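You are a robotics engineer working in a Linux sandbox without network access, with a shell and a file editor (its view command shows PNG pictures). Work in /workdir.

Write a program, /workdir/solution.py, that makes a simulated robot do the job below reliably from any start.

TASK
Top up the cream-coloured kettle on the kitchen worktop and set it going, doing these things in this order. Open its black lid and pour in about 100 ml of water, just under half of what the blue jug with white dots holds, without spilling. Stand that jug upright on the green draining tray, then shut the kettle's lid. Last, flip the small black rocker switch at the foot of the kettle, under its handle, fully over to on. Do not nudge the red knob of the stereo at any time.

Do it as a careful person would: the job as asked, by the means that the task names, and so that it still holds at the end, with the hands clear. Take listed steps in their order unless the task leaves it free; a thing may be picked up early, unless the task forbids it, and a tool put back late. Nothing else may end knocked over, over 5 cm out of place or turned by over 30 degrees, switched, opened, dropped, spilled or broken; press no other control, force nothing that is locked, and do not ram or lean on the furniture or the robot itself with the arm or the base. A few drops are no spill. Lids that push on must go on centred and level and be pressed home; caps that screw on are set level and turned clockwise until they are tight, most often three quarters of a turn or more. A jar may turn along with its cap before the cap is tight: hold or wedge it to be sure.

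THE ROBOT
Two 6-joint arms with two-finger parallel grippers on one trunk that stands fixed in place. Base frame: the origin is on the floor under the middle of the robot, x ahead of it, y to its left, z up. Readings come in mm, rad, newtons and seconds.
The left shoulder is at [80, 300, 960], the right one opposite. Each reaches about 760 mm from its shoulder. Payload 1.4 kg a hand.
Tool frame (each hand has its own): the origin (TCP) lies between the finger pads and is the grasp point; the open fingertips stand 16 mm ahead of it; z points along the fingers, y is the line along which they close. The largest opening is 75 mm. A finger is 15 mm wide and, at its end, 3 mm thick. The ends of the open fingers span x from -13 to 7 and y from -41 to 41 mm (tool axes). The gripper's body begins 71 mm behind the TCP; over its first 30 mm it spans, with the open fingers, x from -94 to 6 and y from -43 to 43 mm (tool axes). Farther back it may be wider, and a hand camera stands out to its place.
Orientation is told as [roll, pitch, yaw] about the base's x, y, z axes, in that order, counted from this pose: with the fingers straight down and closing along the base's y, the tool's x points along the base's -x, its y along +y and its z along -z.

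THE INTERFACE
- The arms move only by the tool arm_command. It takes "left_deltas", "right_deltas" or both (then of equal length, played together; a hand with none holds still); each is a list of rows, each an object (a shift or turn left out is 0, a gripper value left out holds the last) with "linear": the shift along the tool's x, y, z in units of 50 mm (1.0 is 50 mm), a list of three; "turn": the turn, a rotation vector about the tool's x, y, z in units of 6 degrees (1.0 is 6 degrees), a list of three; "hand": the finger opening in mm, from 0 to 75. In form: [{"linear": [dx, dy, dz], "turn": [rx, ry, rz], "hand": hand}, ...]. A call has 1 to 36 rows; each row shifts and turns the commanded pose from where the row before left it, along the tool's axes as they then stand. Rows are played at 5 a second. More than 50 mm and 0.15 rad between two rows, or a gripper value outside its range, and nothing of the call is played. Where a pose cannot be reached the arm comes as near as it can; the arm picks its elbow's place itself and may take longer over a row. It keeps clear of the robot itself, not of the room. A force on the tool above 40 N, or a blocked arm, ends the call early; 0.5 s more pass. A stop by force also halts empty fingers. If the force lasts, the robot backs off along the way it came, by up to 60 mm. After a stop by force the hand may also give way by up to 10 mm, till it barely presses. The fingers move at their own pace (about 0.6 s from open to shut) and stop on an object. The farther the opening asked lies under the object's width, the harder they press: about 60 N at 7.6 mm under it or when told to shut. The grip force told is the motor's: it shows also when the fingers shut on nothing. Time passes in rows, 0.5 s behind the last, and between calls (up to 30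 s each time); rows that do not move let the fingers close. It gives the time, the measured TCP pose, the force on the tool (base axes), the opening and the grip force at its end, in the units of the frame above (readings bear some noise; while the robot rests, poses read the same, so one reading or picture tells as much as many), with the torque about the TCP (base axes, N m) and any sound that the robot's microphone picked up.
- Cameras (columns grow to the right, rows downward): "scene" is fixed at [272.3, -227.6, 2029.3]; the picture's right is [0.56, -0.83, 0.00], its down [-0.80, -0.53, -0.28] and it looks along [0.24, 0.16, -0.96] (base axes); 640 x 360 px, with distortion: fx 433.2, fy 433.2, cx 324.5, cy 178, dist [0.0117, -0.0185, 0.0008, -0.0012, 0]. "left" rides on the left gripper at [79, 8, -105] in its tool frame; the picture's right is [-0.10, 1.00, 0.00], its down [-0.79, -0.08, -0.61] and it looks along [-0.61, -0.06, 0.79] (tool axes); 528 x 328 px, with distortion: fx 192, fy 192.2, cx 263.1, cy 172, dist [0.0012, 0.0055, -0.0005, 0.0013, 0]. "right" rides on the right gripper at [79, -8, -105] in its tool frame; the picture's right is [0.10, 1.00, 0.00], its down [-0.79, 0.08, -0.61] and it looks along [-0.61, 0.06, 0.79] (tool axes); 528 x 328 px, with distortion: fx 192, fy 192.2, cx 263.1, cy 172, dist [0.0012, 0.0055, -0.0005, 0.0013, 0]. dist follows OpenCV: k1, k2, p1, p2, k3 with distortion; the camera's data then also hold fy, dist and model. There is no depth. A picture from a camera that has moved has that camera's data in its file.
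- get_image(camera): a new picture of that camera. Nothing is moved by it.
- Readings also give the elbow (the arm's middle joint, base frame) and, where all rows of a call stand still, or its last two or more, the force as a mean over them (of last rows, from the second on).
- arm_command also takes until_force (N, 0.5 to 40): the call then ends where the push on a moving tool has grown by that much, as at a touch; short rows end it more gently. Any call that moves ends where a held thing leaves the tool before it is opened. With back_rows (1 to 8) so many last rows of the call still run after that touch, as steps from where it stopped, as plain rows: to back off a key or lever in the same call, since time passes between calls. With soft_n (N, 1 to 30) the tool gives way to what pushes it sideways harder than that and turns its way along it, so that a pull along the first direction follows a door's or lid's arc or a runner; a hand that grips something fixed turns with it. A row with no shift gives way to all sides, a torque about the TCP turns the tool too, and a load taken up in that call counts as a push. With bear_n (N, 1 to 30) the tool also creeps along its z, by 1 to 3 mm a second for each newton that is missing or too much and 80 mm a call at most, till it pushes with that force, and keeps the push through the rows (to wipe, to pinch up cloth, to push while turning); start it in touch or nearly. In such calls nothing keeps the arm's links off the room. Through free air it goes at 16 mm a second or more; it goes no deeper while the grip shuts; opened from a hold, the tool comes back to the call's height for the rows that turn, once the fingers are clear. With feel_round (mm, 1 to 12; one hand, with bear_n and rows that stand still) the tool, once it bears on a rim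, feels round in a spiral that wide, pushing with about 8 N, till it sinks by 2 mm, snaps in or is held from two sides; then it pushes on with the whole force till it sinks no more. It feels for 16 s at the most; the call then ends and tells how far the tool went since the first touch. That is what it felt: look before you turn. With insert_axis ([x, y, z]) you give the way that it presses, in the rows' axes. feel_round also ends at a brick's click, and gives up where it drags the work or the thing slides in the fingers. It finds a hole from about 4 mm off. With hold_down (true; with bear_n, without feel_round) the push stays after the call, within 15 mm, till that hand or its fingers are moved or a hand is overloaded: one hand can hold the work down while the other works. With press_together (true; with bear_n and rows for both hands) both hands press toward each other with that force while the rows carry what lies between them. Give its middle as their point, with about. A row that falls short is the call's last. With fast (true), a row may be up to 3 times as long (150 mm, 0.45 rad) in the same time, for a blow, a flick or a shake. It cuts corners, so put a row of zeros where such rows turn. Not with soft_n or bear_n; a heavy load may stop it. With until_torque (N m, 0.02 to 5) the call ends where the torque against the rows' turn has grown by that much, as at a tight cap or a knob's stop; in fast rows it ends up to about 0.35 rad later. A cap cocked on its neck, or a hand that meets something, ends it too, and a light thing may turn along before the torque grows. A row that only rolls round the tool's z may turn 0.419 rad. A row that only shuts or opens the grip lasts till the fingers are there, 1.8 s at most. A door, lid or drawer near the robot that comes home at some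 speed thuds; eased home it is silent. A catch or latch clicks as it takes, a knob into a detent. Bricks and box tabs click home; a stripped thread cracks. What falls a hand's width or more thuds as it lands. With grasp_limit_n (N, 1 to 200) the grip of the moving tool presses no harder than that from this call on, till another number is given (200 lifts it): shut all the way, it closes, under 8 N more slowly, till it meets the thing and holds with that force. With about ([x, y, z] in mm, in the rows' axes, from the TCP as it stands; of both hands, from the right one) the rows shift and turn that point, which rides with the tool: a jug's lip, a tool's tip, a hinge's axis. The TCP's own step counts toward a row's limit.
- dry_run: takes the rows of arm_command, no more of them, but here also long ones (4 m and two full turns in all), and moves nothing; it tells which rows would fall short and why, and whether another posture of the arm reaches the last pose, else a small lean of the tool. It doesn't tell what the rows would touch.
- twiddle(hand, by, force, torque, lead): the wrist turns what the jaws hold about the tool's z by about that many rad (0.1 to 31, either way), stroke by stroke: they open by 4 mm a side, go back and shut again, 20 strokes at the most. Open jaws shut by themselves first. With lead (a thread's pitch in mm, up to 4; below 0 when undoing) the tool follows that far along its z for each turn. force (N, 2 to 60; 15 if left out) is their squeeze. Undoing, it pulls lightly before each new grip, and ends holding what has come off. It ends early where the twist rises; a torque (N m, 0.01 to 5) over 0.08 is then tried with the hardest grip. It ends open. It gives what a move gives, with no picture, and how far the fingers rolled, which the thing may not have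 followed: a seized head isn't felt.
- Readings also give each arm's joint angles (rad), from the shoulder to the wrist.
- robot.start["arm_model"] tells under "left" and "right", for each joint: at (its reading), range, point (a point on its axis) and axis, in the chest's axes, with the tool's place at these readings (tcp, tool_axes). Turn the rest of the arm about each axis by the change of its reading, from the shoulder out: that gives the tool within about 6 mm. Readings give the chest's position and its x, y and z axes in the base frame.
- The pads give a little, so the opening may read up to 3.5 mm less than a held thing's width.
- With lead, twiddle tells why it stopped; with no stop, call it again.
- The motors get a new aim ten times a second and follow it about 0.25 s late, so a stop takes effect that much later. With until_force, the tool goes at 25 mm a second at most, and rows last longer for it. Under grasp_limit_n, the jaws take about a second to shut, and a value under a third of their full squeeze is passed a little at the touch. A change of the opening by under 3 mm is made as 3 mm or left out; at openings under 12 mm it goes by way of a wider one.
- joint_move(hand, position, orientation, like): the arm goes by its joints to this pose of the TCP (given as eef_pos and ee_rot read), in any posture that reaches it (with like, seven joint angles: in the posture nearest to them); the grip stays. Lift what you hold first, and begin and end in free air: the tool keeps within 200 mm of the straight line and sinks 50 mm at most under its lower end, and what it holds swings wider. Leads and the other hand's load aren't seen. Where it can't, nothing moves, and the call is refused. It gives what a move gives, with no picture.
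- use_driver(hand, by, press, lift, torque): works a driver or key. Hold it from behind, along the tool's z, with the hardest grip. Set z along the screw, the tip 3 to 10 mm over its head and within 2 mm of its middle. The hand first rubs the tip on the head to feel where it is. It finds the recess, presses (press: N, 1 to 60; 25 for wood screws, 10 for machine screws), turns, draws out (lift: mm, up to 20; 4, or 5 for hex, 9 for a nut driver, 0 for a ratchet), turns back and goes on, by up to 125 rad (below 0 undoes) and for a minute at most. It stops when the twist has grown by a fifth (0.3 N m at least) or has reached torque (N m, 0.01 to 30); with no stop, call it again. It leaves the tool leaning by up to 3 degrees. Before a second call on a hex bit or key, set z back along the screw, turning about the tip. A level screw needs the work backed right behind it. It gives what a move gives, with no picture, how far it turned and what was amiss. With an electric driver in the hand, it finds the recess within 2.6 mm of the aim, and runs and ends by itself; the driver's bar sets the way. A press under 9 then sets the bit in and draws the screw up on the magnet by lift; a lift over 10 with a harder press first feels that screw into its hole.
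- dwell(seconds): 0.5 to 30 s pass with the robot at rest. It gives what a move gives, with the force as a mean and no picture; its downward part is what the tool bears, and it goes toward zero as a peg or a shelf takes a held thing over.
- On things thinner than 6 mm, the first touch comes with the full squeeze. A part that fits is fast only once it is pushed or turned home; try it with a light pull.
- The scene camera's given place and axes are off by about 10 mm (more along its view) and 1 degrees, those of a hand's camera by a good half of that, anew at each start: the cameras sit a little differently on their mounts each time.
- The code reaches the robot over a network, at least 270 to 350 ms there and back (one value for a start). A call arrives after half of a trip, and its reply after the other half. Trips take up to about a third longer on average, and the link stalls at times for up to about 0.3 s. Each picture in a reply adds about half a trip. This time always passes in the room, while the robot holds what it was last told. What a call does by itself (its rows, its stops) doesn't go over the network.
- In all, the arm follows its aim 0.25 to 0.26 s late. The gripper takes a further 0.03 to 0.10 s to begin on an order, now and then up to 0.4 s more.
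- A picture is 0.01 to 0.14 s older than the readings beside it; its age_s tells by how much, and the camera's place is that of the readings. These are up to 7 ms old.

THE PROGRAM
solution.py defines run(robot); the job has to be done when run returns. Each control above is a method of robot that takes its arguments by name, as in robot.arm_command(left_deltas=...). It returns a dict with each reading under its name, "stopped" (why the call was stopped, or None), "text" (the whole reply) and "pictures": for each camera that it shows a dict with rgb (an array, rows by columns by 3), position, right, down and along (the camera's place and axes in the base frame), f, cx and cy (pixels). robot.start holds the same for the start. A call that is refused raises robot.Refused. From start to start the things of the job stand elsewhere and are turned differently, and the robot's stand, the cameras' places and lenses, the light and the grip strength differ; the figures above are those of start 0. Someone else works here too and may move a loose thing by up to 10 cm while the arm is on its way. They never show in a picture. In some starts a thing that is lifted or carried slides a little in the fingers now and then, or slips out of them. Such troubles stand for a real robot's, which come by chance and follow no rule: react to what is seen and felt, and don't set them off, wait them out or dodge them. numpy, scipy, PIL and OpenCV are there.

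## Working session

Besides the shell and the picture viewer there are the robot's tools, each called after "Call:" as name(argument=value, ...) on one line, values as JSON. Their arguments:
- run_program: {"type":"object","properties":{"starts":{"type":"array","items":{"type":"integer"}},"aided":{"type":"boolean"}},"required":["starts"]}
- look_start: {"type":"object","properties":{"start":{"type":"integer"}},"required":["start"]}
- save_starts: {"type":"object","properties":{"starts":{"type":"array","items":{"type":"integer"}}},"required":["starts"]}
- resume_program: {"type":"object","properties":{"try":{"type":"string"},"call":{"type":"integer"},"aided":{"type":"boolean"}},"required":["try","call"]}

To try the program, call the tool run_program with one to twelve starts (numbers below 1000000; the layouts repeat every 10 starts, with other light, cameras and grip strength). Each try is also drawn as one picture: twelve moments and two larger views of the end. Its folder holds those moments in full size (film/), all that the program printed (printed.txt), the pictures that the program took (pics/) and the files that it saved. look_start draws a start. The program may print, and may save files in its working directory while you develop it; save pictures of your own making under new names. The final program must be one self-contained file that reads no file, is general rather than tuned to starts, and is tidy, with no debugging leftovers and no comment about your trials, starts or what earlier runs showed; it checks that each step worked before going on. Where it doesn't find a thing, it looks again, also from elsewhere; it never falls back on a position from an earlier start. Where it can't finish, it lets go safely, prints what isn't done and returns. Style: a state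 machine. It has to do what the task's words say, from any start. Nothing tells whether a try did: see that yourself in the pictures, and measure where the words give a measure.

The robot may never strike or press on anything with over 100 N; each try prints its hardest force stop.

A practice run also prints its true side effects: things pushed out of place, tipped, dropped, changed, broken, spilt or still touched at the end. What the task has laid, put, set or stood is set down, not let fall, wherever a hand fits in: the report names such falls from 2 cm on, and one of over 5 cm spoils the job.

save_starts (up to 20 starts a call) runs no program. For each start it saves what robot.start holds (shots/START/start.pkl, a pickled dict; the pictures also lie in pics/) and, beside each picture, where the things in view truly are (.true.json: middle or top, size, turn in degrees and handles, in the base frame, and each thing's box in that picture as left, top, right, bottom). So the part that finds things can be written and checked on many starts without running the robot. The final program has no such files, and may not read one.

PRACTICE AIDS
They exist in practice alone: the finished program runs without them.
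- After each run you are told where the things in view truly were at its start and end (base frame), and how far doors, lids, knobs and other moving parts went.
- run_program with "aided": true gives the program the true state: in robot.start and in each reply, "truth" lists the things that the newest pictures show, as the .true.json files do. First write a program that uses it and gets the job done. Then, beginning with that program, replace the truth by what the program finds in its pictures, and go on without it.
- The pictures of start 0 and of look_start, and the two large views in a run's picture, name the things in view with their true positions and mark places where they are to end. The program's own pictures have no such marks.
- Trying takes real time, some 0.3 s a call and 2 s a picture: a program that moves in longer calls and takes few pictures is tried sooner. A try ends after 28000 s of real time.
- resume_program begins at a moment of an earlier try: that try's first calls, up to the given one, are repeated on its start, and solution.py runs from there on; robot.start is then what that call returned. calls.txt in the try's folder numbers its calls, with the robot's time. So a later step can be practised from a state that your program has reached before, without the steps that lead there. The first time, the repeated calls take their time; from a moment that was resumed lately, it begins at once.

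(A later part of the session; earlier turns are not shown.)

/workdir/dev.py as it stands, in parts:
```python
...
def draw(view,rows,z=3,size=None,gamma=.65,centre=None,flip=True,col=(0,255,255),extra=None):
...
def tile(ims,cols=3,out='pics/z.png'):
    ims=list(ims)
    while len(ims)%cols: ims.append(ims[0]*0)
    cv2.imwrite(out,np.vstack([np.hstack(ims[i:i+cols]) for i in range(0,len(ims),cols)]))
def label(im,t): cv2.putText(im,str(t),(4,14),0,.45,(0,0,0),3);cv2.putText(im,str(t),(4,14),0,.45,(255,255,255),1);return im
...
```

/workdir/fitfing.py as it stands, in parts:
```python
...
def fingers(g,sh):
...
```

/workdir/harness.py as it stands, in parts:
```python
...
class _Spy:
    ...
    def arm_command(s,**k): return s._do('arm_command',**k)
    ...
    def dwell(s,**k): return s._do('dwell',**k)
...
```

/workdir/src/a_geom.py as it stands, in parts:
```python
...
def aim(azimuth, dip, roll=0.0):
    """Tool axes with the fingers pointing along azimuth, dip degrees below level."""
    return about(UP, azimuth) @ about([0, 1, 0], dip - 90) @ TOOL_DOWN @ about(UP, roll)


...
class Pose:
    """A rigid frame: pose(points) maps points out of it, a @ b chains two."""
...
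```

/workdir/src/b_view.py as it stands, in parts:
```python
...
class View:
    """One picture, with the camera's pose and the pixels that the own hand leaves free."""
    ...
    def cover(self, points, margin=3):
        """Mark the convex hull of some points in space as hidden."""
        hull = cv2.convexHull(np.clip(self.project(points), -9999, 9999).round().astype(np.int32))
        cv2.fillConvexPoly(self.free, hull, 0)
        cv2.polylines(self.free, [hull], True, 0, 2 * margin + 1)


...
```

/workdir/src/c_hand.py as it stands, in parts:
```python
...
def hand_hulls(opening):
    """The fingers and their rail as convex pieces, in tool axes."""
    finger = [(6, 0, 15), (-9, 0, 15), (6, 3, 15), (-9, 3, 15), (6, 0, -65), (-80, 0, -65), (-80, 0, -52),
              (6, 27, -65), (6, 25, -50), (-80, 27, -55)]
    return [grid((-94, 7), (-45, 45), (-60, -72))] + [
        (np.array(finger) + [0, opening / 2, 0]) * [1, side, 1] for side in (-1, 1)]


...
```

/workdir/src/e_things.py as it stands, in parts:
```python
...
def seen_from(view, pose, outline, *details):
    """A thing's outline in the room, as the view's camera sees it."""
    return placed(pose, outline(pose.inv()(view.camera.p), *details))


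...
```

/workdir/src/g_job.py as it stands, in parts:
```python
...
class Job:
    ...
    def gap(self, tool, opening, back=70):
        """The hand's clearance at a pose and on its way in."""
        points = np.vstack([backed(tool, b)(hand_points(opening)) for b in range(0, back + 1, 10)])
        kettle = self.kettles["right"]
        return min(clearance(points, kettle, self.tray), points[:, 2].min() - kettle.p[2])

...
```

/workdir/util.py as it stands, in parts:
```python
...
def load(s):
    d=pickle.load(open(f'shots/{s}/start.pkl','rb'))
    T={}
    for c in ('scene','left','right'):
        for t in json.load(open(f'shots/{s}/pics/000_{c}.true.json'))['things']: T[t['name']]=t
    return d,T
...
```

```bash
cd /workdir && ls runs runs/009_start0 && cat runs/009_start0/printed.txt | grep -v TEXT | cut -c1-230 && tail -12 runs/009_start0/calls.txt | cut -c1-400
```

```text
runs:
002_start1
003_start0
004_start0
005_start0
006_start0
007_start5
008_start3
008_start9
009_start0

runs/009_start0:
calls.txt
film
film.png
log.pkl
pics
printed.txt
solution.py
    move t=2.7 [ 320.  340. 1050.] err [-1.1 -0.8 -4.6] [0.1 0.8 0.3] sag [0. 0. 0.] F [-2.7, -0.6, -4.0]
    move t=5.3 [ 330. -320. 1050.] err [ 1.7 -0.9 -1.6] [ 0.   0.2 -0.2] sag [0. 0. 0.] F [1.6, 1.2, -0.7]
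== find_kettle t=5.3
    move t=7.8 [ 370.  170. 1070.] err [-2.1  2.  -0.4] [ 0.   0.3 -0.1] sag [0. 0. 0.] F [2.4, -0.4, 1.9]
  look0 left t=7.8 at [ 368.7  167.4 1069.3] flex [ 1.3  1.3 -6.1] open 74.9
   find_kettle (P([613.8 111.9 832.1] yaw -90.7 tilt 0.0), 0.94)  TRUE [610.  120.3] z 846.0 yaw -90.0 tilt 0
== open_lid t=7.8
    move t=10.8 [ 428.8  141.9 1057.1] err [-2.8  1.3 -1.1] [0.1 0.3 0.3] sag [0. 0. 0.] F [1.7, -1.5, 1.3]
  look1 left t=10.8 at [ 427.1  142.8 1055.9] flex [ 1.2  1.1 -6.5] open 74.9
   find_kettle (P([614.4 115.2 833.1] yaw -90.2 tilt 0.0), 0.93)  TRUE [610.  120.3] z 846.0 yaw -90.0 tilt 0
    move t=15.6 [ 551.6  138.5 1089.1] err [-4.8 -0.4 -1.7] [-0.1  0.7  0.4] sag [0. 0. 0.] F [-3.8, 2.3, -1.1]
    move t=17.0 [ 551.6  138.5 1089.1] err [ 0.3  0.4 -0.2] [-0.  -0.1 -0. ] sag [3.9 0.3 1.4] F [-3.7, 1.4, -3.2]
  look2 left t=17.0 at [ 553.1  139.1 1088.9] flex [ 1.1  0.8 -6.4] open 54.9
   find_kettle (P([611.9 117.8 835.1] yaw -90.0 tilt 0.0), 0.83)  TRUE [610.  120.3] z 846.0 yaw -90.0 tilt 0
    move t=19.4 [ 581.8  135.2 1080.3] err [-1.  -0.1  0.9] [ 0.1 -0.2 -0.2] sag [3.9 0.3 1.4] F [-5.1, 1.4, -2.0]
    move t=21.5 [ 609.9  130.2 1071.1] err [-1.   1.7  0.3] [ 0.  -0.2 -0.2] sag [3.9 0.3 1.4] F [-8.0, 2.1, -2.6]
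    move t=22.9 [ 609.9  130.2 1071.1] err [2.2 0.5 2.1] [-0.  -0.5 -0.2] sag [ 4.6 -1.   1.1] F [-3.6, 1.3, -0.3]
    move t=24.4 [ 609.9  130.2 1071.1] err [ 1.8 -0.3  2.1] [-0.1 -0.5 -0.2] sag [ 2.8 -1.4 -0.5] F [-1.0, 0.8, 1.3]
    move t=25.8 [ 609.9  130.2 1071.1] err [ 0.9 -0.1  1. ] [ 0.1 -0.1  0. ] sag [ 1.4 -1.2 -2.2] F [-1.6, 0.5, -0.5]
   shut 23.1 21.3
    move t=34.2 [ 609.9   45.7 1126. ] err [-2.7 -2.3  0.2] [-0.2  0.7 -0.2] sag [ 1.4 -1.2 -2.2] F [-7.4, 5.0, -1.9]
    move t=38.1 [ 544.4   26.1 1140.8] err [ 4.4 -2.5 -8. ] [0.4 0.6 0. ] sag [ 1.4 -1.2 -2.2] F [4.0, -4.0, -0.4]
  look3 left t=38.1 at [ 549.7   24.9 1133.3] flex [ 0.  -0.7 -5.7] open 50.0
   find_angle (85.00, 0.73)  TRUE 82.0
    move t=43.2 [ 320.  340. 1050.] err [ 3.3 -0.7  1.1] [ 0.4 -0.4  0.5] sag [ 1.4 -1.2 -2.2] F [1.1, -0.3, 1.8]
== find_jug t=43.2
    move t=45.3 [ 380. -220. 1060.] err [-3.7 -0.2 -2.3] [-0.   0.5  0.1] sag [0. 0. 0.] F [-5.1, -3.0, -5.3]
  look4 right t=45.3 at [ 376.1 -221.4 1058.7] flex [ 1.4  2.7 -2.2] open 74.9
   find_kettle (P([616.3 129.6 834.4] yaw -88.0 tilt 0.0), 0.83)  TRUE [610.  120.3] z 846.0 yaw -90.0 tilt 0
   find_jug (P([700.5 -56.7 839.6] yaw 179.3 tilt 0.0), 0.69)  TRUE [698.5 -60. ] z 830.0 yaw 180.0 tilt 0
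== free_handle t=45.3
    move t=51.5 [588.7 -91.9 929.4] err [-3.7 -0.7  1.8] [-0.1  0.3 -0.4] sag [0. 0. 0.] F [-5.9, -1.3, -0.1]
    move t=53.0 [588.7 -91.9 929.4] err [-0.9  0.3 -0.8] [ 0.1  0.3 -0.2] sag [ 3.   0.6 -1.5] F [-7.5, -2.3, 1.0]
  look5 right t=53.0 at [586.  -90.7 929.6] flex [ 0.7  3.1 -0.7] open 32.2
   find_kettle (P([606.8 121.7 846. ] yaw -89.0 tilt 0.0), 0.89)  TRUE [610.  120.3] z 846.0 yaw -90.0 tilt 0
   find_jug (P([692.9 -61.4 845.2] yaw -180.0 tilt 0.0), 0.72)  TRUE [698.5 -60. ] z 830.0 yaw 180.0 tilt 0
    move t=55.3 [598.3 -81.  922.4] err [-0.6 -2.4  0.2] [0.3 0.3 0.1] sag [ 3.   0.6 -1.5] F [-5.1, -0.8, 0.3]
    move t=56.7 [598.3 -81.  922.4] err [ 1.  -0.5  0.2] [0.3 0.1 0.3] sag [ 3.4  2.5 -1.6] F [-4.5, -1.7, 0.4]
    move t=59.0 [615.8 -63.5 909.2] err [2.8 0.2 3.6] [ 0.  -1.   0.4] sag [ 3.4  2.5 -1.6] F [-7.4, -3.6, 1.3]
    move t=60.5 [615.8 -63.5 909.2] err [2.6 0.5 1.5] [-0.1 -0.5 -0.1] sag [ 1.2  2.3 -4.5] F [-0.8, -0.6, 1.3]
    move t=61.9 [615.8 -63.5 909.2] err [2.4 0.3 1. ] [-0.  -0.5 -0. ] sag [-0.9  1.9 -5.6] F [1.2, -0.1, 2.0]
    move t=63.4 [615.8 -63.5 909.2] err [-0.2  0.3 -2.3] [ 0.1  0.3 -0.2] sag [-2.8  1.6 -6.4] F [2.9, -0.2, 1.9]
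    move t=64.8 [615.8 -63.5 909.2] err [-0.5  0.3 -2.5] [-0.1  0.3 -0.1] sag [-2.7  1.3 -4.6] F [1.0, 0.2, -0.8]
   shut 12.9 6.6
    move t=71.3 [624.6 -98.7 909.2] err [-3.4  5.1 -4.7] [0.4 1.  0.2] sag [-2.7  1.3 -4.6] F [-0.8, 1.0, -0.5]
    move t=72.7 [624.6 -98.7 909.2] err [-2.7  1.  -4.2] [-0.1  1.1  0.4] sag [ 0.  -2.8 -0.9] F [5.7, 1.6, -0.2]
    move t=74.2 [624.6 -98.7 909.2] err [-2.1  0.6 -4.1] [-0.1  0.8  0.3] sag [ 2.1 -3.6  2.5] F [2.9, 1.7, -0.4]
    move t=75.7 [624.6 -98.7 909.2] err [-0.9 -0.5 -4.2] [-0.3  0.3 -0.2] sag [ 3.8 -4.1  5.7] F [4.0, 0.8, -0.7]
    move t=77.1 [624.6 -98.7 909.2] err [-0.5 -1.7 -4. ] [-0.3  0.4  0. ] sag [ 4.5 -3.7  9. ] F [-6.3, 1.0, -2.8]
    move t=81.0 [ 590.8 -134.3  932.5] err [ 5.9 -2.5  2. ] [ 0.1 -0.7 -0.5] sag [ 4.5 -3.7  9. ] F [9.3, 2.4, -0.5]
  look6 right t=81.0 at [ 595.7 -136.3  935.2] flex [ 0.5  3.  -0.4] open 36.0
   find_jug (P([693.4 -52.9 846.2] yaw -151.4 tilt 0.0), 0.54)  TRUE [699.1 -51.1] z 830.0 yaw -148.0 tilt 0
== fetch_jug t=81.0
    move t=84.8 [ 599.4 -104.2  934.7] err [ 5.  -5.6 12.8] [-0.1 -2.4 -0. ] sag [ 4.5 -3.7  9. ] F [-3.9, -1.5, -0.5]
    move t=86.4 [ 599.4 -104.2  934.7] err [ 2.  -0.6  6.9] [ 0.2 -0.9 -0.2] sag [ 0.5  0.8 -1.2] F [-1.3, -0.9, 0.9]
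    move t=87.9 [ 599.4 -104.2  934.7] err [ 0.2  0.3 -0.7] [-0.1  0.  -0.2] sag [-1.1  1.2 -6.7] F [-2.6, -1.2, 1.0]
  look7 right t=87.9 at [ 599.5 -104.8  935. ] flex [ 1.1  3.3 -1.9] open 40.2
   find_kettle (P([607.2 124.2 844.9] yaw -89.2 tilt 0.0), 0.77)  TRUE [610.  120.3] z 846.0 yaw -90.0 tilt 0
   find_jug (P([693.6 -48.  844.7] yaw -151.4 tilt 0.0), 0.67)  TRUE [699.1 -51.1] z 830.0 yaw -148.0 tilt 0
    move t=90.5 [619.1 -88.6 917.8] err [-0.4 -1.3 -1.2] [-0.5  0.3  0.1] sag [-1.1  1.2 -6.7] F [-5.8, -2.9, -0.2]
    move t=92.0 [619.1 -88.6 917.8] err [-0.1  0.9 -0.5] [-0.   0.2 -0.2] sag [-0.9  2.3 -5.8] F [-2.9, -0.8, 1.1]
    move t=94.3 [639.2 -77.6 901.7] err [-0.   1.1  0. ] [ 0.2 -0.1 -0. ] sag [-0.9  2.3 -5.8] F [-6.8, -2.6, 0.6]
   shut 10.8 60.3
    move t=98.5 [639.2 -77.6 939.7] err [ -6.8  -1.3 -29.5] [-1.1  3.9 -0.1] sag [-0.9  2.3 -5.8] F [-1.2, -1.6, -4.0]
    move t=100.6 [639.2 -77.6 939.7] err [ -7.7  -2.5 -24.4] [-1.2  3.9 -0.4] sag [ 4.6  3.4 17.8] F [5.8, 1.3, -2.0]
    move t=102.4 [639.2 -77.6 939.7] err [ -3.7  -1.4 -12.4] [-0.6  2.2 -0.3] sag [10.8  5.4 37.4] F [1.3, 1.3, -4.6]
    move t=104.0 [639.2 -77.6 939.7] err [ 1.4  0.6 -2.1] [ 0.   0.1 -0. ] sag [13.8  6.5 47.3] F [5.9, 2.4, -3.8]
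  look8 right t=104.0 at [639.9 -77.1 938.6] flex [ 0.9  3.6 -1.9] open 10.8
   find_held_jug (P([693.4 -48.2 879.2] yaw -151.4 tilt 2.4), 0.86)  TRUE [699.9 -49.4] z 861.0 yaw -152.0 tilt 0
    move t=108.9 [496.5 -92.6 939.5] err [ 4.   1.8 14. ] [-0.4 -1.1  1.4] sag [13.8  6.5 47.3] F [4.8, 2.6, -1.3]
    move t=110.7 [476.5 -84.6 923.6] err [ 3.3  1.2 15.4] [-0.6 -1.4  1.6] sag [13.8  6.5 47.3] F [5.3, 2.1, -1.0]
    move t=112.3 [476.5 -84.6 923.6] err [ 1.   0.2 11.5] [ 0.3 -1.3  0.1] sag [11.1  5.6 35. ] F [0.8, 0.7, -0.1]
    move t=114.0 [476.5 -84.6 923.6] err [-0.4  0.1  5.4] [ 0.5 -0.8 -0.3] sag [10.3  5.4 25.7] F [-1.1, -1.5, -1.5]
    move t=115.4 [476.5 -84.6 923.6] err [-1.   0.2  1.4] [ 0.2 -0.4 -0.1] sag [10.6  5.3 21.4] F [-2.5, -3.0, -2.7]
  look9 right t=115.4 at [474.6 -85.6 925.8] flex [ 2.5  2.  -3.6] open 10.8
   find_held_jug (P([539.  -78.9 871. ] yaw -172.6 tilt 2.0), 0.82)  TRUE [543.3 -80.9] z 851.0 yaw -172.0 tilt 4
    move t=118.0 [476.2 -84.7 911. ] err [-1.8  1.1  1.9] [-0.2 -0.2  0.1] sag [10.6  5.3 21.4] F [-0.3, 1.5, 0.5]
    move t=119.4 [476.2 -84.7 911. ] err [-1.4  0.2 -1.3] [-0.3  0.1  0. ] sag [12.   4.5 19.8] F [-0.8, -0.3, -0.4]
    move t=121.5 [476.2 -84.7 901. ] err [-0.6 -0.5 -0.5] [-0.3  0.1 -0.1] sag [12.   4.5 19.8] F [-1.2, -0.1, 0.1]
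    move t=124.1 [476.2 -84.7 899. ] err [-1.   0.3  0.4] [-0.1  0.1  0.1] sag [0. 0. 0.] F [-1.2, -0.8, 0.5]
    move t=128.3 [424.9 -91.3 931.4] err [ 2.8  2.2 -0.4] [-0.  -0.2  0.2] sag [0. 0. 0.] F [3.1, 1.6, -0.4]
== gauge t=128.3
    move t=130.3 [389.2 -75.8 994.9] err [-1.  -0.3 -7.9] [-0.3  0.8 -0.1] sag [0. 0. 0.] F [1.7, -0.4, -1.3]
    move t=135.4 [ 521.2  -41.8 1009.9] err [-2.7  1.1  2.3] [ 0.5 -0.1 -0.2] sag [0. 0. 0.] F [-1.4, -0.9, 1.0]
  look10 right t=135.4 at [ 516.9  -39.6 1012.5] flex [ 2.5  2.  -3.6] open 19.9
   find_jug (P([548.4 -69.2 846.5] yaw -171.4 tilt 0.0), 0.43)  TRUE [543.3 -77.9] z 830.0 yaw -172.0 tilt 0
   water_level (84.18, 0.19) 
    move t=139.7 [389.2 -75.8 994.9] err [ 2.7  0.2 -1.8] [-0.3  0.5  0.4] sag [0. 0. 0.] F [3.6, 4.3, 1.4]
   ML (243.32, 243.32)
== pour t=139.7
    move t=143.6 [432.8 -86.8 906.4] err [0.5 3.  1.7] [-0.2  0.   0.2] sag [0. 0. 0.] F [-0.5, 0.7, 4.0]
    move t=145.1 [432.8 -86.8 906.4] err [-0.6  0.1  0.1] [-0.2  0.2  0. ] sag [-0.4 -2.4 -1.3] F [1.0, 2.3, 0.8]
  look11 right t=145.1 at [430.7 -87.1 907.4] flex [ 1.1  2.3 -4.1] open 39.9
   find_kettle (P([602.6 120.6 846.2] yaw -89.5 tilt 0.0), 0.68)  TRUE [610.  120.3] z 846.0 yaw -90.0 tilt 0
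   find_jug (P([533.5 -77.2 843.5] yaw -171.5 tilt 0.0), 0.54)  TRUE [543.3 -77.9] z 830.0 yaw -172.0 tilt 0
    move t=147.0 [417.8 -94.4 903.4] err [9.1 2.3 0.3] [-0.7  0.7  0.7] sag [-0.4 -2.4 -1.3] F [1.4, 0.5, 0.5]
    move t=148.5 [417.8 -94.4 903.4] err [ 2.9  0.  -1.8] [-0.9  1.1  0.2] sag [-7.7 -4.3 -1.6] F [2.1, 1.6, -2.3]
    move t=150.0 [417.8 -94.4 903.4] err [2.5 0.9 3.4] [0.1 0.7 0.3] sag [-10.   -4.3  -0.1] F [1.1, 0.0, -2.3]
    move t=151.2 [417.8 -94.4 903.4] err [2.5 0.9 3.4] [0.1 0.7 0.3] sag [-12.   -5.   -2.9] F [1.1, -0.1, -2.5]
    move t=152.7 [417.8 -94.4 903.4] err [0.8 2.  3.4] [ 0.2  0.7 -0.2] sag [-14.   -5.8  -5.6] F [1.4, -0.1, 0.1]
  look12 right t=152.7 at [416.9 -92.7 908. ] flex [ 1.4  2.1 -4.2] open 39.9
   find_kettle (P([601.4 123.  846.1] yaw -89.5 tilt 0.0), 0.68)  TRUE [610.  120.3] z 846.0 yaw -90.0 tilt 0
   find_jug (P([532.4 -74.9 843.6] yaw -171.5 tilt 0.0), 0.56)  TRUE [543.3 -77.9] z 830.0 yaw -172.0 tilt 0
    move t=155.2 [443.4 -88.2 902.1] err [-2.5  1.9  5.3] [ 1.1 -0.6 -0.6] sag [-14.   -5.8  -5.6] F [-2.7, -0.7, 2.0]
    move t=156.7 [443.4 -88.2 902.1] err [-0.8  0.3  0.2] [ 0.1 -0.   0.2] sag [-12.   -7.3  -9.8] F [-3.2, -1.7, 2.3]
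    move t=158.9 [471.  -84.1 900.6] err [-1.3 -0.1  0.9] [ 0.2 -0.3  0.2] sag [-12.   -7.3  -9.8] F [-2.8, -0.5, 2.3]
    move t=160.3 [471.  -84.1 900.6] err [-0.9  0.2 -1.1] [ 0.2 -0.1  0.2] sag [-11.   -7.2 -10.5] F [-2.3, -0.8, 3.1]
   shut 10.8 60.2
    move t=164.1 [471.  -84.1 925.6] err [ -2.3  -2.3 -22.4] [-2.2  3.2  0.3] sag [-11.   -7.2 -10.5] F [0.7, 0.1, -5.0]
    move t=165.9 [471.  -84.1 925.6] err [ -2.4  -2.8 -20.3] [-2.5  3.4  0.1] sag [-9.2 -5.4  7.4] F [-1.7, -1.7, -4.6]
    move t=167.9 [471.  -84.1 925.6] err [ 0.5 -0.6 -7.5] [-1.1  1.3 -0.2] sag [-7.3 -3.1 23.7] F [0.1, -0.2, -3.9]
    move t=169.3 [471.  -84.1 925.6] err [ 2.1  0.7 -1.6] [-0.2  0.3 -0.1] sag [-7.7 -2.6 29.6] F [-0.1, 0.3, -4.8]
  look13 right t=169.3 at [471.5 -83.2 925.2] flex [ 1.1  2.7 -4.1] open 10.8
   find_held_jug (P([539.7 -74.1 878. ] yaw -172.1 tilt 6.4), 0.55)  TRUE [546.3 -76.3] z 855.0 yaw -173.0 tilt 0
    move t=176.6 [ 524.1  146.2 1137.7] err [ 9.   8.6 -2.4] [-0.1 -1.9  0.1] sag [-7.7 -2.6 29.6] F [-7.8, -8.5, -7.2]
    move t=178.2 [ 524.1  146.2 1137.7] err [ 6.3  6.2 -9.9] [-0.8 -0.5 -0. ] sag [-14.9  -9.5  31.6] F [0.4, -0.5, -4.9]
    move t=179.8 [ 524.1  146.2 1137.7] err [ 2.7  1.9 -4.6] [-0.6  0.   0.1] sag [-19.9 -14.5  39.5] F [5.4, 6.5, -1.4]
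    move t=181.3 [ 524.1  146.2 1137.7] err [ 0.7  0.4 -3.8] [-0.5  0.6  0.2] sag [-22.1 -16.1  43.1] F [3.4, 5.2, -2.0]
    move t=182.8 [ 524.1  146.2 1137.7] err [-0.5 -0.8  0.8] [-0.1  0.3 -0.3] sag [-22.6 -16.4  46.2] F [5.1, 5.6, -0.8]
  look14 right t=182.8 at [ 522.1  145.1 1139.6] flex [ 1.5  3.1 -4.2] open 10.8
   find_held_jug (P([ 584.   174.3 1083.5] yaw -156.8 tilt 1.0), 0.47)  TRUE [588.7 173.8] z 1051.0 yaw -157.0 tilt 7
    move t=184.9 [ 520.4  142.5 1139.6] err [ 0.3 -0.1  2.8] [ 0.7  0.  -0.6] sag [-22.6 -16.4  46.2] F [6.2, 7.6, 0.3]
  look15 right t=184.9 at [ 519.3  142.5 1143. ] flex [ 1.4  3.  -4.3] open 10.8
   find_held_jug (P([ 578.1  170.5 1079.8] yaw -156.7 tilt 1.9), 0.42)  TRUE [585.6 171.2] z 1054.0 yaw -156.0 tilt 8
    move t=187.3 [ 521.4  143.1 1144.5] err [ 0.8  0.1 -1.5] [-0.5 -0.1  0.4] sag [-20.9 -15.9  47.4] F [2.5, 4.1, -1.5]
    move t=203.2 [ 516.8  153.5 1124.2] err [ 1.  -1.6 -5. ] [-1.9 -0.5  0.1] sag [-20.9 -15.9  47.4] F [4.8, 4.7, -2.3]
  look16 right t=203.2 at [ 516.9  151.3 1119.3] flex [ 3.2  1.4 -3.8] open 10.8
   find_held_jug (P([ 555.4  216.2 1076.9] yaw -157.6 tilt 47.7), 0.79)  TRUE [580.  192.2] z 1028.0 yaw -153.0 tilt 48
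    move t=206.0 [ 520.8  156.4 1123.7] err [ 1.9  0.2 10.9] [ 2.  -1.8  1.1] sag [-17.8 -11.8  50. ] F [-1.7, -2.0, -2.1]
    move t=207.6 [ 520.8  156.4 1123.7] err [1.7 0.1 7.1] [ 1.7 -1.3  0.8] sag [-19.3 -12.   41.3] F [1.1, 1.1, -1.5]
    move t=209.1 [ 520.8  156.4 1123.7] err [ 1.5 -1.5 -3.7] [ 0.1  0.  -0. ] sag [-20.6 -12.   35.6] F [2.9, 1.1, -1.9]
    move t=210.6 [ 520.8  156.4 1123.7] err [-0.2 -0.2 -4.8] [-0.2  0.4 -0.2] sag [-21.8 -10.9  38.6] F [0.3, -0.7, -3.4]
   TROUBLE the right arm was stopped: stopped in row 24 (right hand): the arm was blocked; the commanded pose is now the measured one
Traceback (most recent call last):
  File "solution.py", line 1150, in run
    try:_run(sp)
        ~~~~^^^^
  File "solution.py", line 1076, in run
    Job(robot).run()
    ~~~~~~~~~~~~~~^^
  File "solution.py", line 1072, in run
    state = getattr(self, state)()
  File "solution.py", line 1137, in g
    try:r=f(s)
          ~^^^
  File "solution.py", line 1019, in pour
    self.tip(final - 4, final, 3, 15)
    ~~~~~~~~^^^^^^^^^^^^^^^^^^^^^^^^^
  File "solution.py", line 936, in tip
    self.right.move(*poses, speed=40, rate=rate, rest=rest)
    ~~~~~~~~~~~~~~~^^^^^^^^^^^^^^^^^^^^^^^^^^^^^^^^^^^^^^^^
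  File "solution.py", line 1124, in _m
    _move(s,*g,**k)
    ~~~~~^^^^^^^^^^
  File "solution.py", line 466, in move
    self.send(rows + [{}] * rest)
    ~~~~~~~~~^^^^^^^^^^^^^^^^^^^^
  File "solution.py", line 451, in send
    raise Trouble(f"the {self.name} arm was stopped: {reply['stopped']}")
<run_path>.Trouble: the right arm was stopped: stopped in row 24 (right hand): the arm was blocked; the commanded pose is now the measured one
calls 111 t 216.7
100 183.1 s get_image
101 184.9 s arm_command
102 185.2 s get_image
103 187.3 s arm_command
104 195.3 s arm_command
105 203.2 s arm_command
106 203.5 s get_image
107 206.0 s arm_command
108 207.6 s arm_command
109 209.1 s arm_command
110 210.6 s arm_command
111 216.7 s arm_command
```

```bash
cd /workdir && cat sheet.py; python3 - <<'P'
exec(open('dev.py').read())
L=pickle.load(open('runs/009_start0/log.pkl','rb'))
ims=[]
for i,e in enumerate(L):
    if i<9: continue
    im=cv2.resize(np.ascontiguousarray(e['pic']['rgb'][::-1,::-1,::-1]),None,fx=1.0,fy=1.0)
    im=(255*(im/255.)**.7).astype(np.uint8)
    ims.append(label(im,f"{i} {e['state']}"))
tile(ims,3)
P
```

```text
import sys,cv2,numpy as np,glob,os
def sheet(files,out,cols=3,scale=1.2,flip=True):
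    ims=[]
    for f in files:
        im=cv2.imread(f)
        if flip and 'scene' not in f: im=im[::-1,::-1]
        im=cv2.resize(im,(int(528*scale),int(328*scale)),interpolation=cv2.INTER_CUBIC)
        cv2.putText(im,os.path.basename(f),(5,15),0,0.5,(0,255,255),1);ims.append(im)
    while len(ims)%cols: ims.append(ims[0]*0)
    cv2.imwrite(out,np.vstack([np.hstack(ims[i:i+cols]) for i in range(0,len(ims),cols)]))
if __name__=='__main__':
    d=sys.argv[1];pat=sys.argv[2]
    fs=[f for f in sorted(glob.glob(f'{d}/pics/*{pat}*.png')) if '/000_' not in f]
    if len(sys.argv)>3: fs=eval('fs['+sys.argv[3]+']')
    sheet(fs,'pics/s.png')
def crop(f,cx,cy,w,h,z,flip=True):
    im=cv2.imread(f)
    if flip and 'scene' not in f: im=im[::-1,::-1]
    im=cv2.copyMakeBorder(im,200,200,200,200,0)
    return cv2.resize(im[cy+200-h//2:cy+200+h//2,cx+200-w//2:cx+200+w//2],None,fx=z,fy=z,interpolation=cv2.INTER_CUBIC)
```

View /workdir/pics/z.png

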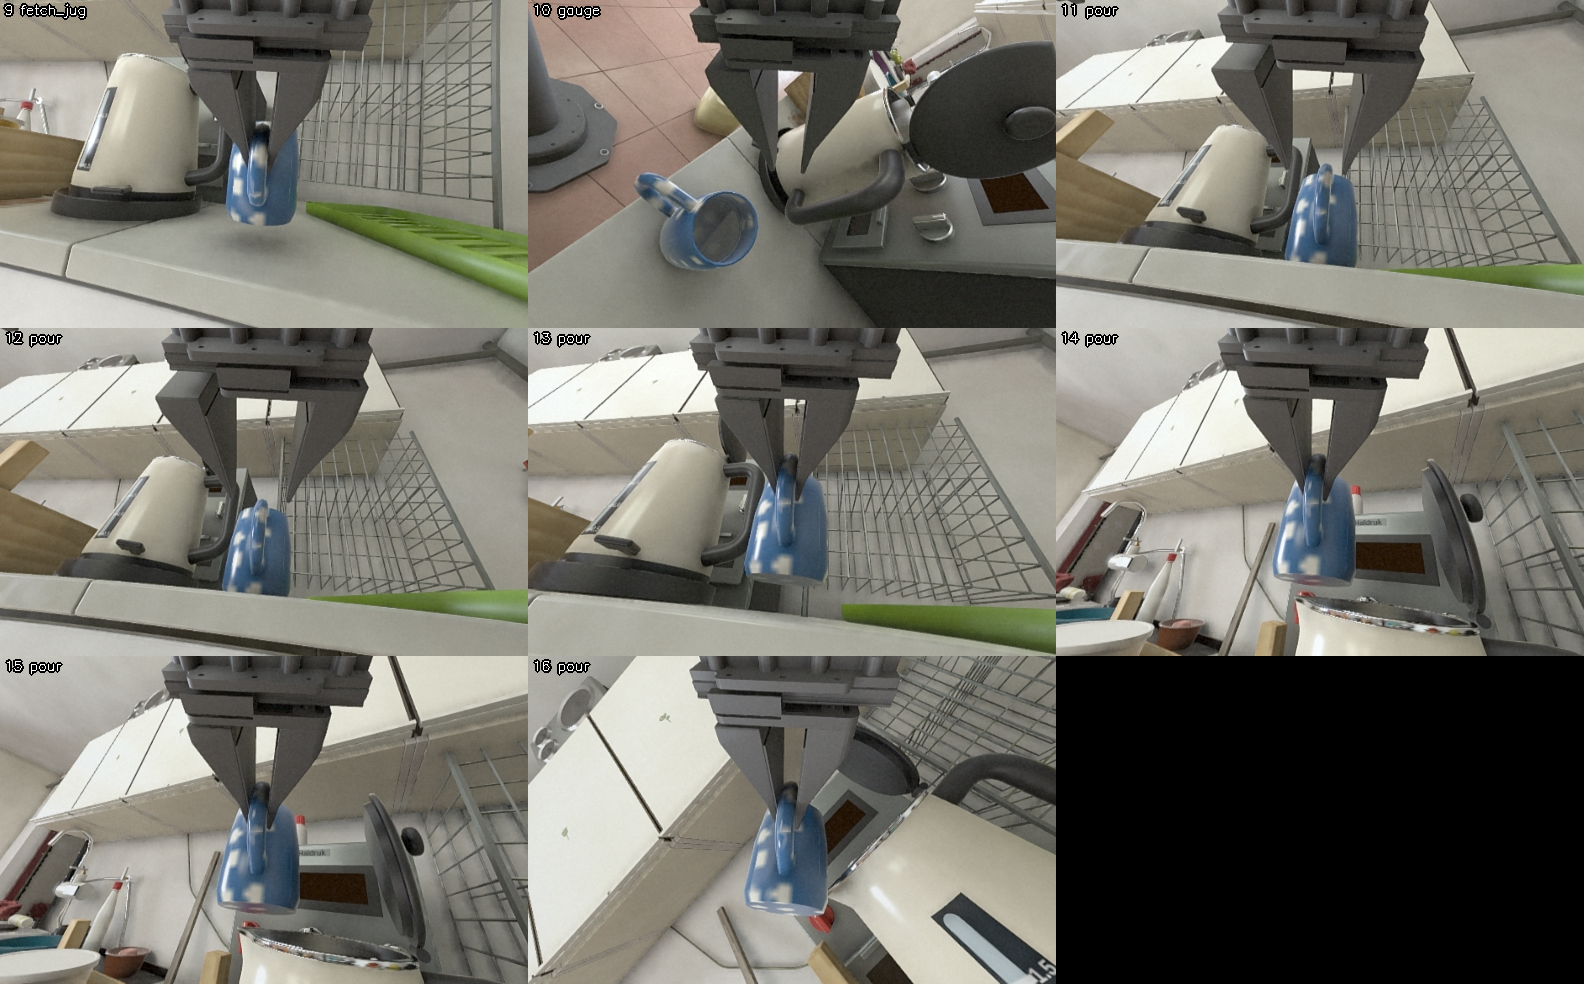

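```bash
cd /workdir && cat >> dev.py <<'P'
def unplain(x):
    if isinstance(x,tuple) and len(x)==3 and isinstance(x[0],str) and x[0]=='P': return Pose(x[1],x[2])
    if isinstance(x,(tuple,list)): return type(x)(map(unplain,x))
    return x
def logs(pat):
    out=[]
    for f in sorted(glob.glob(f'runs/{pat}/log.pkl')):
        for i,e in enumerate(pickle.load(open(f,'rb'))):
            v=View(e['pic']);v.camera=Pose(*e['camera']);v.tool=Pose(*e['tool']);v.opening=e['opening'];v.T=e['T'];v.state=e['state'];v.cam=e['cam']
            for h in hand_hulls(v.opening): v.cover(v.tool(h))
            v.calls=unplain(e['calls']);v.name=f.split('/')[1]+f':{i}';v.i=i;v.e=e;out.append(v)
    return out
def called(v,n):
    r=[c[1] for c in v.calls if c[0]==n];return r[-1] if r else None
P
python3 - <<'P'
exec(open('dev.py').read())
V=logs('009*');ims=[]
for i in (9,10,11,13,14,16):
    v=V[i];r=called(v,'find_held_jug') or called(v,'find_jug')
    ims.append(label(draw(v,seen_from(v,r[0],jug_outline),z=3.2,size=(160,160)),f'{i} {r[1]:.2f}'))
    print(i,v.T['coffee bean jug'])
tile(ims,3)
P
```

```text
9 {'name': 'coffee bean jug', 'centre': [521.0, -84.0, 901.0], 'size': [120.0, 68.0, 90.0], 'yaw': -172.0, 'tilt': 4, 'foot_top_z': [851.0, 950.0], 'handles': [[469.0, -91.0, 907.0]]}
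10 {'name': 'coffee bean jug', 'centre': [521.0, -81.0, 875.0], 'size': [120.0, 68.0, 90.0], 'yaw': -172.0, 'tilt': 0, 'foot_top_z': [830.0, 920.0], 'handles': [[470.0, -88.0, 884.0]]}
11 {'name': 'coffee bean jug', 'centre': [521.0, -81.0, 875.0], 'size': [120.0, 68.0, 90.0], 'yaw': -172.0, 'tilt': 0, 'foot_top_z': [830.0, 920.0], 'handles': [[470.0, -88.0, 884.0]]}
13 {'name': 'coffee bean jug', 'centre': [524.0, -79.0, 900.0], 'size': [120.0, 68.0, 90.0], 'yaw': -173.0, 'tilt': 0, 'foot_top_z': [855.0, 945.0], 'handles': [[472.0, -85.0, 909.0]]}
14 {'name': 'coffee bean jug', 'centre': [568.0, 165.0, 1104.0], 'size': [120.0, 68.0, 90.0], 'yaw': -157.0, 'tilt': 7, 'foot_top_z': [1051.0, 1156.0], 'handles': [[522.0, 145.0, 1119.0]]}
16 {'name': 'coffee bean jug', 'centre': [560.0, 182.0, 1089.0], 'size': [120.0, 68.0, 90.0], 'yaw': -153.0, 'tilt': 48, 'foot_top_z': [1028.0, 1149.0], 'handles': [[517.0, 153.0, 1099.0]]}
```

View /workdir/pics/z.png

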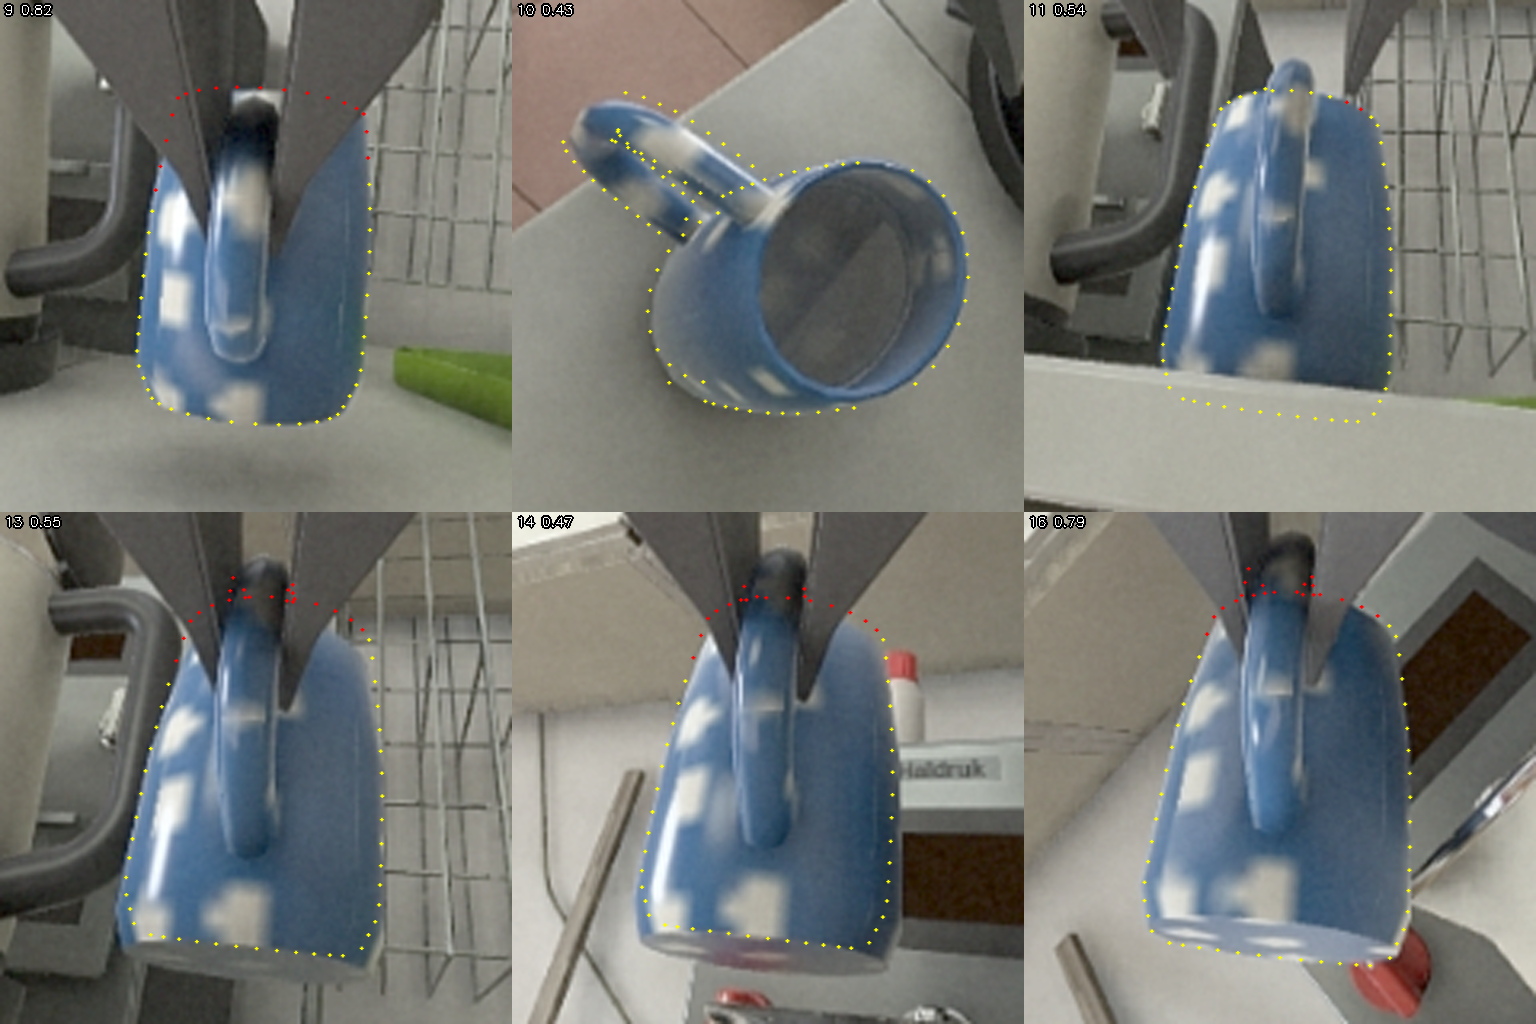

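```bash
cd /workdir && sed -n 84,100p runs/009_start0/calls.txt | tr '\n' ';' && cat > solution.py <<'P'
import numpy as np
from scipy.spatial.transform import Rotation as Ro
D=np.diag([-1.,1,-1])
def run(robot):
    r=robot.start;print(sorted(r))
    def show(n,r):print(n,r['t'],r['stopped'],r['right_eef_pos'],r['right_ft_force'])
    R=Ro.from_euler('xyz',r['right_ee_rot']).as_matrix()@D
    show('start',r)
    up=(R.T@[0,0,1.]*5/50).tolist()
    r=robot.arm_command(right_deltas=[{'linear':up}]*6);show('up',r)
    for n in (10,20,36):
        r=robot.arm_command(right_deltas=[{}]*n);show(f'rest{n}',r)
        if r['stopped']:return
    r=robot.arm_command(right_deltas=[{'turn':[0,0,0.1]}]*9+[{}]*15);show('turn',r)
    r=robot.arm_command(right_deltas=[{'turn':[0,0,-0.1]}]*9+[{}]*15);show('turn',r)
    r=robot.dwell(seconds=5);show('dwell',r)
P
```

```text
84 153.0 s get_image;85 155.2 s arm_command;86 156.7 s arm_command;87 158.9 s arm_command;88 160.3 s arm_command;89 161.9 s arm_command;90 164.1 s arm_command;91 165.9 s arm_command;92 167.9 s arm_command;93 169.3 s arm_command;94 169.6 s get_image;95 176.6 s arm_command;96 178.2 s arm_command;97 179.8 s arm_command;98 181.3 s arm_command;99 182.8 s arm_command;100 183.1 s get_image;
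```

Call:
resume_program(try="009_start0", call=110, aided=true)

```text
start 0: the program ran to its end; ended at 216 s after 2 calls; force stops 0; side effects: bean jug tipped; bean jug is still touched; picture: runs/010_start0/film.png
truly, at the start (base frame, mm): kettle lid middle [611.0, 117.0, 1045.0], turned to -0.0 degrees (shut 0.0, open 82.0); coffee bean jug middle [676.0, -60.0, 875.0], turned 180.0 degrees; kettle middle [610.0, 89.0, 944.0], turned -90.0 degrees; draining tray middle [685.0, -338.0, 842.0], turned -58.0 degrees; kettle switch middle [513.0, 65.0, 868.0], turned to -0.0 degrees (shut 0.0, open 14.0); stereo power knob middle [727.0, 255.0, 1020.0], turned to 0.0 degrees (shut 0.0, open 70.0); honey jar middle [560.0, 380.0, 883.0], turned -120.0 degrees; honey jar lid middle [560.0, 380.0, 936.0], turned -120.0 degrees; far kitchen drawer middle [657.0, -360.0, 725.0], slid to 0.0 (shut 0.0, open 343.0); low crate middle [585.0, 470.0, 915.0], turned -90.0 degrees; kettle base middle [610.0, 120.0, 841.0], turned -90.0 degrees; cream tub middle [610.0, 540.0, 897.0], turned -140.0 degrees; cream tub cap middle [610.0, 540.0, 957.0], turned -140.0 degrees; near kitchen drawer middle [657.0, 480.0, 725.0], slid to 0.0 (shut 0.0, open 343.0); near cassette flap middle [731.0, 225.0, 911.0], turned to -0.0 degrees (shut 0.0, open 38.0)
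truly, at the end (base frame, mm): kettle lid middle [611.0, 67.0, 1102.0], turned to 81.9 degrees (shut 0.0, open 82.0); coffee bean jug middle [560.0, 184.0, 1080.0], turned -151.0 degrees; kettle middle [610.0, 89.0, 944.0], turned -90.0 degrees; draining tray middle [685.0, -338.0, 842.0], turned -58.0 degrees; kettle switch middle [514.0, 64.0, 868.0], turned to 0.0 degrees (shut 0.0, open 14.0); stereo power knob middle [727.0, 255.0, 1020.0], turned to 0.0 degrees (shut 0.0, open 70.0); stereo volume knob middle [727.0, 160.0, 1020.0], turned to 0.0 degrees (shut 0.0, open 240.0); stereo tuning knob middle [727.0, 65.0, 1020.0], turned to 0.0 degrees (shut 0.0, open 270.0); honey jar lid middle [560.0, 380.0, 936.0], turned -120.0 degrees; kettle base middle [610.0, 120.0, 841.0], turned -90.0 degrees; far cassette flap middle [731.0, 95.0, 911.0], turned to -0.0 degrees (shut 0.0, open 38.0); near cassette flap middle [731.0, 225.0, 911.0], turned to -0.0 degrees (shut 0.0, open 38.0); honey jar middle [560.0, 380.0, 883.0], turned -120.0 degrees; glue bottle middle [830.0, 210.0, 1215.0], turned 180.0 degrees; low crate middle [585.0, 470.0, 915.0], turned -90.0 degrees; stereo middle [869.0, 160.0, 998.0], turned -90.0 degrees
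truly, parts that move: kettle lid turns from 0 (shut) to 82 (open) degrees: -0 at the start, -0 to 82 on the way, 81.9 at the end; kettle switch turns from 0 (shut) to 14 (open) degrees: -0 at the start, -0 to -0 on the way, 0 at the end; stereo power knob turns from 0 (shut) to 70 (open) degrees: 0 at the start, 0 to 0 on the way, 0 at the end; far kitchen drawer slides from 0 (shut) to 343 (open) mm: 0 at the start, 0 to 0 on the way, 0 at the end; near kitchen drawer slides from 0 (shut) to 343 (open) mm: 0 at the start, 0 to 0 on the way, 0 at the end; near cassette flap turns from 0 (shut) to 38 (open) degrees: -0 at the start, -0 to -0 on the way, -0 at the end; stereo volume knob turns from 0 (shut) to 240 (open) degrees: 0 at the start, 0 to 0 on the way, 0 at the end; stereo tuning knob turns from 0 (shut) to 270 (open) degrees: 0 at the start, 0 to 0 on the way, 0 at the end
['arm_model', 'chest axes', 'chest position', 'left_ee_rot', 'left_eef_pos', 'left_elbow', 'left_ft_force', 'left_ft_torque', 'left_gripper_force', 'left_joint angles', 'left_opening', 'pictures', "right joints allow a turn about the tool's z of", 'right_ee_rot', 'right_eef_pos', 'right_elbow', 'right_ft_force', 'right_ft_torque', 'right_gripper_force', 'right_joint angles', 'right_opening', 'stopped', 't', 'text', 'truth']
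start 210.6 None [519.8, 157.6, 1121.2] [0.9, -0.8, -4.2]
up 212.6 None [519.3, 158.0, 1136.8] [-1.1, -1.9, -7.7]
rest10 216.0 stopped in row 10 (right hand): the arm was blocked; the commanded pose is now the measured one [517.6, 157.0, 1113.5] [-0.4, -0.2, -1.7]
```

```bash
cd /workdir && ls runs && cat > solution.py <<'P'
import numpy as np
from scipy.spatial.transform import Rotation as Ro
D=np.diag([-1.,1,-1])
def run(robot):
    r=robot.start
    def show(n,r):print(n,r['t'],r['stopped'],r['right_eef_pos'],r['right_ft_force'])
    R=Ro.from_euler('xyz',r['right_ee_rot']).as_matrix()@D
    up=(R.T@[0,0,1.]*5/50)
    r=robot.arm_command(right_deltas=[{'linear':up.tolist()}]*6);show('up',r)
    r=robot.dwell(seconds=6);show('dwell',r)
    for n,a,l in ((20,.05,0),(20,-.02,0),(20,0,.02),(20,0,-.005),(3,0,0),(5,0,0),(7,0,0)):
        r=robot.arm_command(right_deltas=[{'turn':[0,0,a],'linear':(l*up).tolist()}]*n);show(f'{n} {a} {l}',r)
        if r['stopped']:return
P
```

```text
002_start1
003_start0
004_start0
005_start0
006_start0
007_start5
008_start3
008_start9
009_start0
010_start0
```

Call:
resume_program(try="009_start0", call=110, aided=true)

```text
start 0: the program ran to its end; ended at 245 s after 9 calls; force stops 0; side effects: bean jug tipped; bean jug is still touched; picture: runs/011_start0/film.png
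truly, at the start (base frame, mm): kettle lid middle [611.0, 117.0, 1045.0], turned to -0.0 degrees (shut 0.0, open 82.0); coffee bean jug middle [676.0, -60.0, 875.0], turned 180.0 degrees; kettle middle [610.0, 89.0, 944.0], turned -90.0 degrees; draining tray middle [685.0, -338.0, 842.0], turned -58.0 degrees; kettle switch middle [513.0, 65.0, 868.0], turned to -0.0 degrees (shut 0.0, open 14.0); stereo power knob middle [727.0, 255.0, 1020.0], turned to 0.0 degrees (shut 0.0, open 70.0); honey jar middle [560.0, 380.0, 883.0], turned -120.0 degrees; honey jar lid middle [560.0, 380.0, 936.0], turned -120.0 degrees; far kitchen drawer middle [657.0, -360.0, 725.0], slid to 0.0 (shut 0.0, open 343.0); low crate middle [585.0, 470.0, 915.0], turned -90.0 degrees; kettle base middle [610.0, 120.0, 841.0], turned -90.0 degrees; cream tub middle [610.0, 540.0, 897.0], turned -140.0 degrees; cream tub cap middle [610.0, 540.0, 957.0], turned -140.0 degrees; near kitchen drawer middle [657.0, 480.0, 725.0], slid to 0.0 (shut 0.0, open 343.0); near cassette flap middle [731.0, 225.0, 911.0], turned to -0.0 degrees (shut 0.0, open 38.0)
truly, at the end (base frame, mm): kettle lid middle [611.0, 67.0, 1102.0], turned to 81.8 degrees (shut 0.0, open 82.0); coffee bean jug middle [557.0, 187.0, 1075.0], turned -151.0 degrees; kettle middle [610.0, 89.0, 944.0], turned -90.0 degrees; draining tray middle [685.0, -338.0, 842.0], turned -58.0 degrees; kettle switch middle [514.0, 65.0, 868.0], turned to 0.0 degrees (shut 0.0, open 14.0); stereo power knob middle [727.0, 255.0, 1020.0], turned to 0.0 degrees (shut 0.0, open 70.0); stereo volume knob middle [727.0, 160.0, 1020.0], turned to 0.0 degrees (shut 0.0, open 240.0); stereo tuning knob middle [727.0, 65.0, 1020.0], turned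 to 0.0 degrees (shut 0.0, open 270.0); kettle base middle [610.0, 120.0, 841.0], turned -90.0 degrees; honey jar lid middle [560.0, 380.0, 936.0], turned -120.0 degrees; near cassette flap middle [731.0, 225.0, 911.0], turned to -0.0 degrees (shut 0.0, open 38.0); far cassette flap middle [731.0, 95.0, 911.0], turned to -0.0 degrees (shut 0.0, open 38.0); honey jar middle [560.0, 380.0, 883.0], turned -120.0 degrees; glue bottle middle [830.0, 210.0, 1215.0], turned 180.0 degrees; low crate middle [585.0, 470.0, 915.0], turned -90.0 degrees; stereo middle [869.0, 160.0, 998.0], turned -90.0 degrees
truly, parts that move: kettle lid turns from 0 (shut) to 82 (open) degrees: -0 at the start, -0 to 81.9 on the way, 81.8 at the end; kettle switch turns from 0 (shut) to 14 (open) degrees: -0 at the start, -0 to -0 on the way, 0 at the end; stereo power knob turns from 0 (shut) to 70 (open) degrees: 0 at the start, 0 to 0 on the way, 0 at the end; far kitchen drawer slides from 0 (shut) to 343 (open) mm: 0 at the start, 0 to 0 on the way, 0 at the end; near kitchen drawer slides from 0 (shut) to 343 (open) mm: 0 at the start, 0 to 0 on the way, 0 at the end; near cassette flap turns from 0 (shut) to 38 (open) degrees: -0 at the start, -0 to -0 on the way, -0 at the end; stereo volume knob turns from 0 (shut) to 240 (open) degrees: 0 at the start, 0 to 0 on the way, 0 at the end; stereo tuning knob turns from 0 (shut) to 270 (open) degrees: 0 at the start, 0 to 0 on the way, 0 at the end
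up 213.1 stopped in row 6 (right hand): the arm was blocked; the commanded pose is now the measured one [517.7, 156.6, 1113.4] [0.2, 0.0, -0.3]
dwell 219.9 None [517.6, 156.8, 1112.9] [-0.1, 0.1, -0.5]
20 0.05 0 224.8 None [517.0, 157.5, 1110.3] [-0.9, 0.7, -1.5]
20 -0.02 0 229.6 None [516.0, 158.1, 1109.3] [0.3, 0.4, -1.2]
20 0 0.02 234.4 None [516.1, 158.1, 1109.2] [-3.4, -3.0, -4.4]
20 0 -0.005 239.2 None [516.2, 158.2, 1109.2] [-2.9, -3.3, -3.0]
3 0 0 240.8 None [516.2, 158.2, 1109.2] [-3.5, -2.9, -3.7]
5 0 0 242.7 None [516.2, 158.2, 1109.2] [-2.7, -3.4, -2.8]
7 0 0 245.0 None [516.3, 158.2, 1109.3] [-2.9, -3.3, -3.0]
```

```bash
cd /workdir && cat > /tmp/x.py <<'P'

def run(robot):
    np.set_printoptions(precision=1,suppress=True)
    a=Arm(robot,'right');a.fingers(0,10)
    a.move(Pose((400,-250,1000),aim(0,75)),Pose((520,-100,930),aim(10,75)))
    def go(zs,**k):
        try:
            a.move(*[Pose((520,-100,z),aim(10,75)) for z in zs],**k);print(zs,'gap',a.command.p-a.read.p,np.round(a.command.gap(a.read),1));return True
        except Trouble as e: print(zs,e,a.read.p);return False
    for z in range(850,740,-5):
        if not go([z],speed=30): break
    go([900])
    go([z-25,840],speed=40)
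    go([900])
    go([z-10,z-11,z+20],speed=10)
    go([930])
P
python3 - <<'P'
import glob
s='\n'.join(open(f).read() for f in sorted(glob.glob('/workdir/src/[a-d]_*.py')))+open('/tmp/x.py').read()
open('/workdir/solution.py','w').write(s)
P
```

```text
(no output)
```

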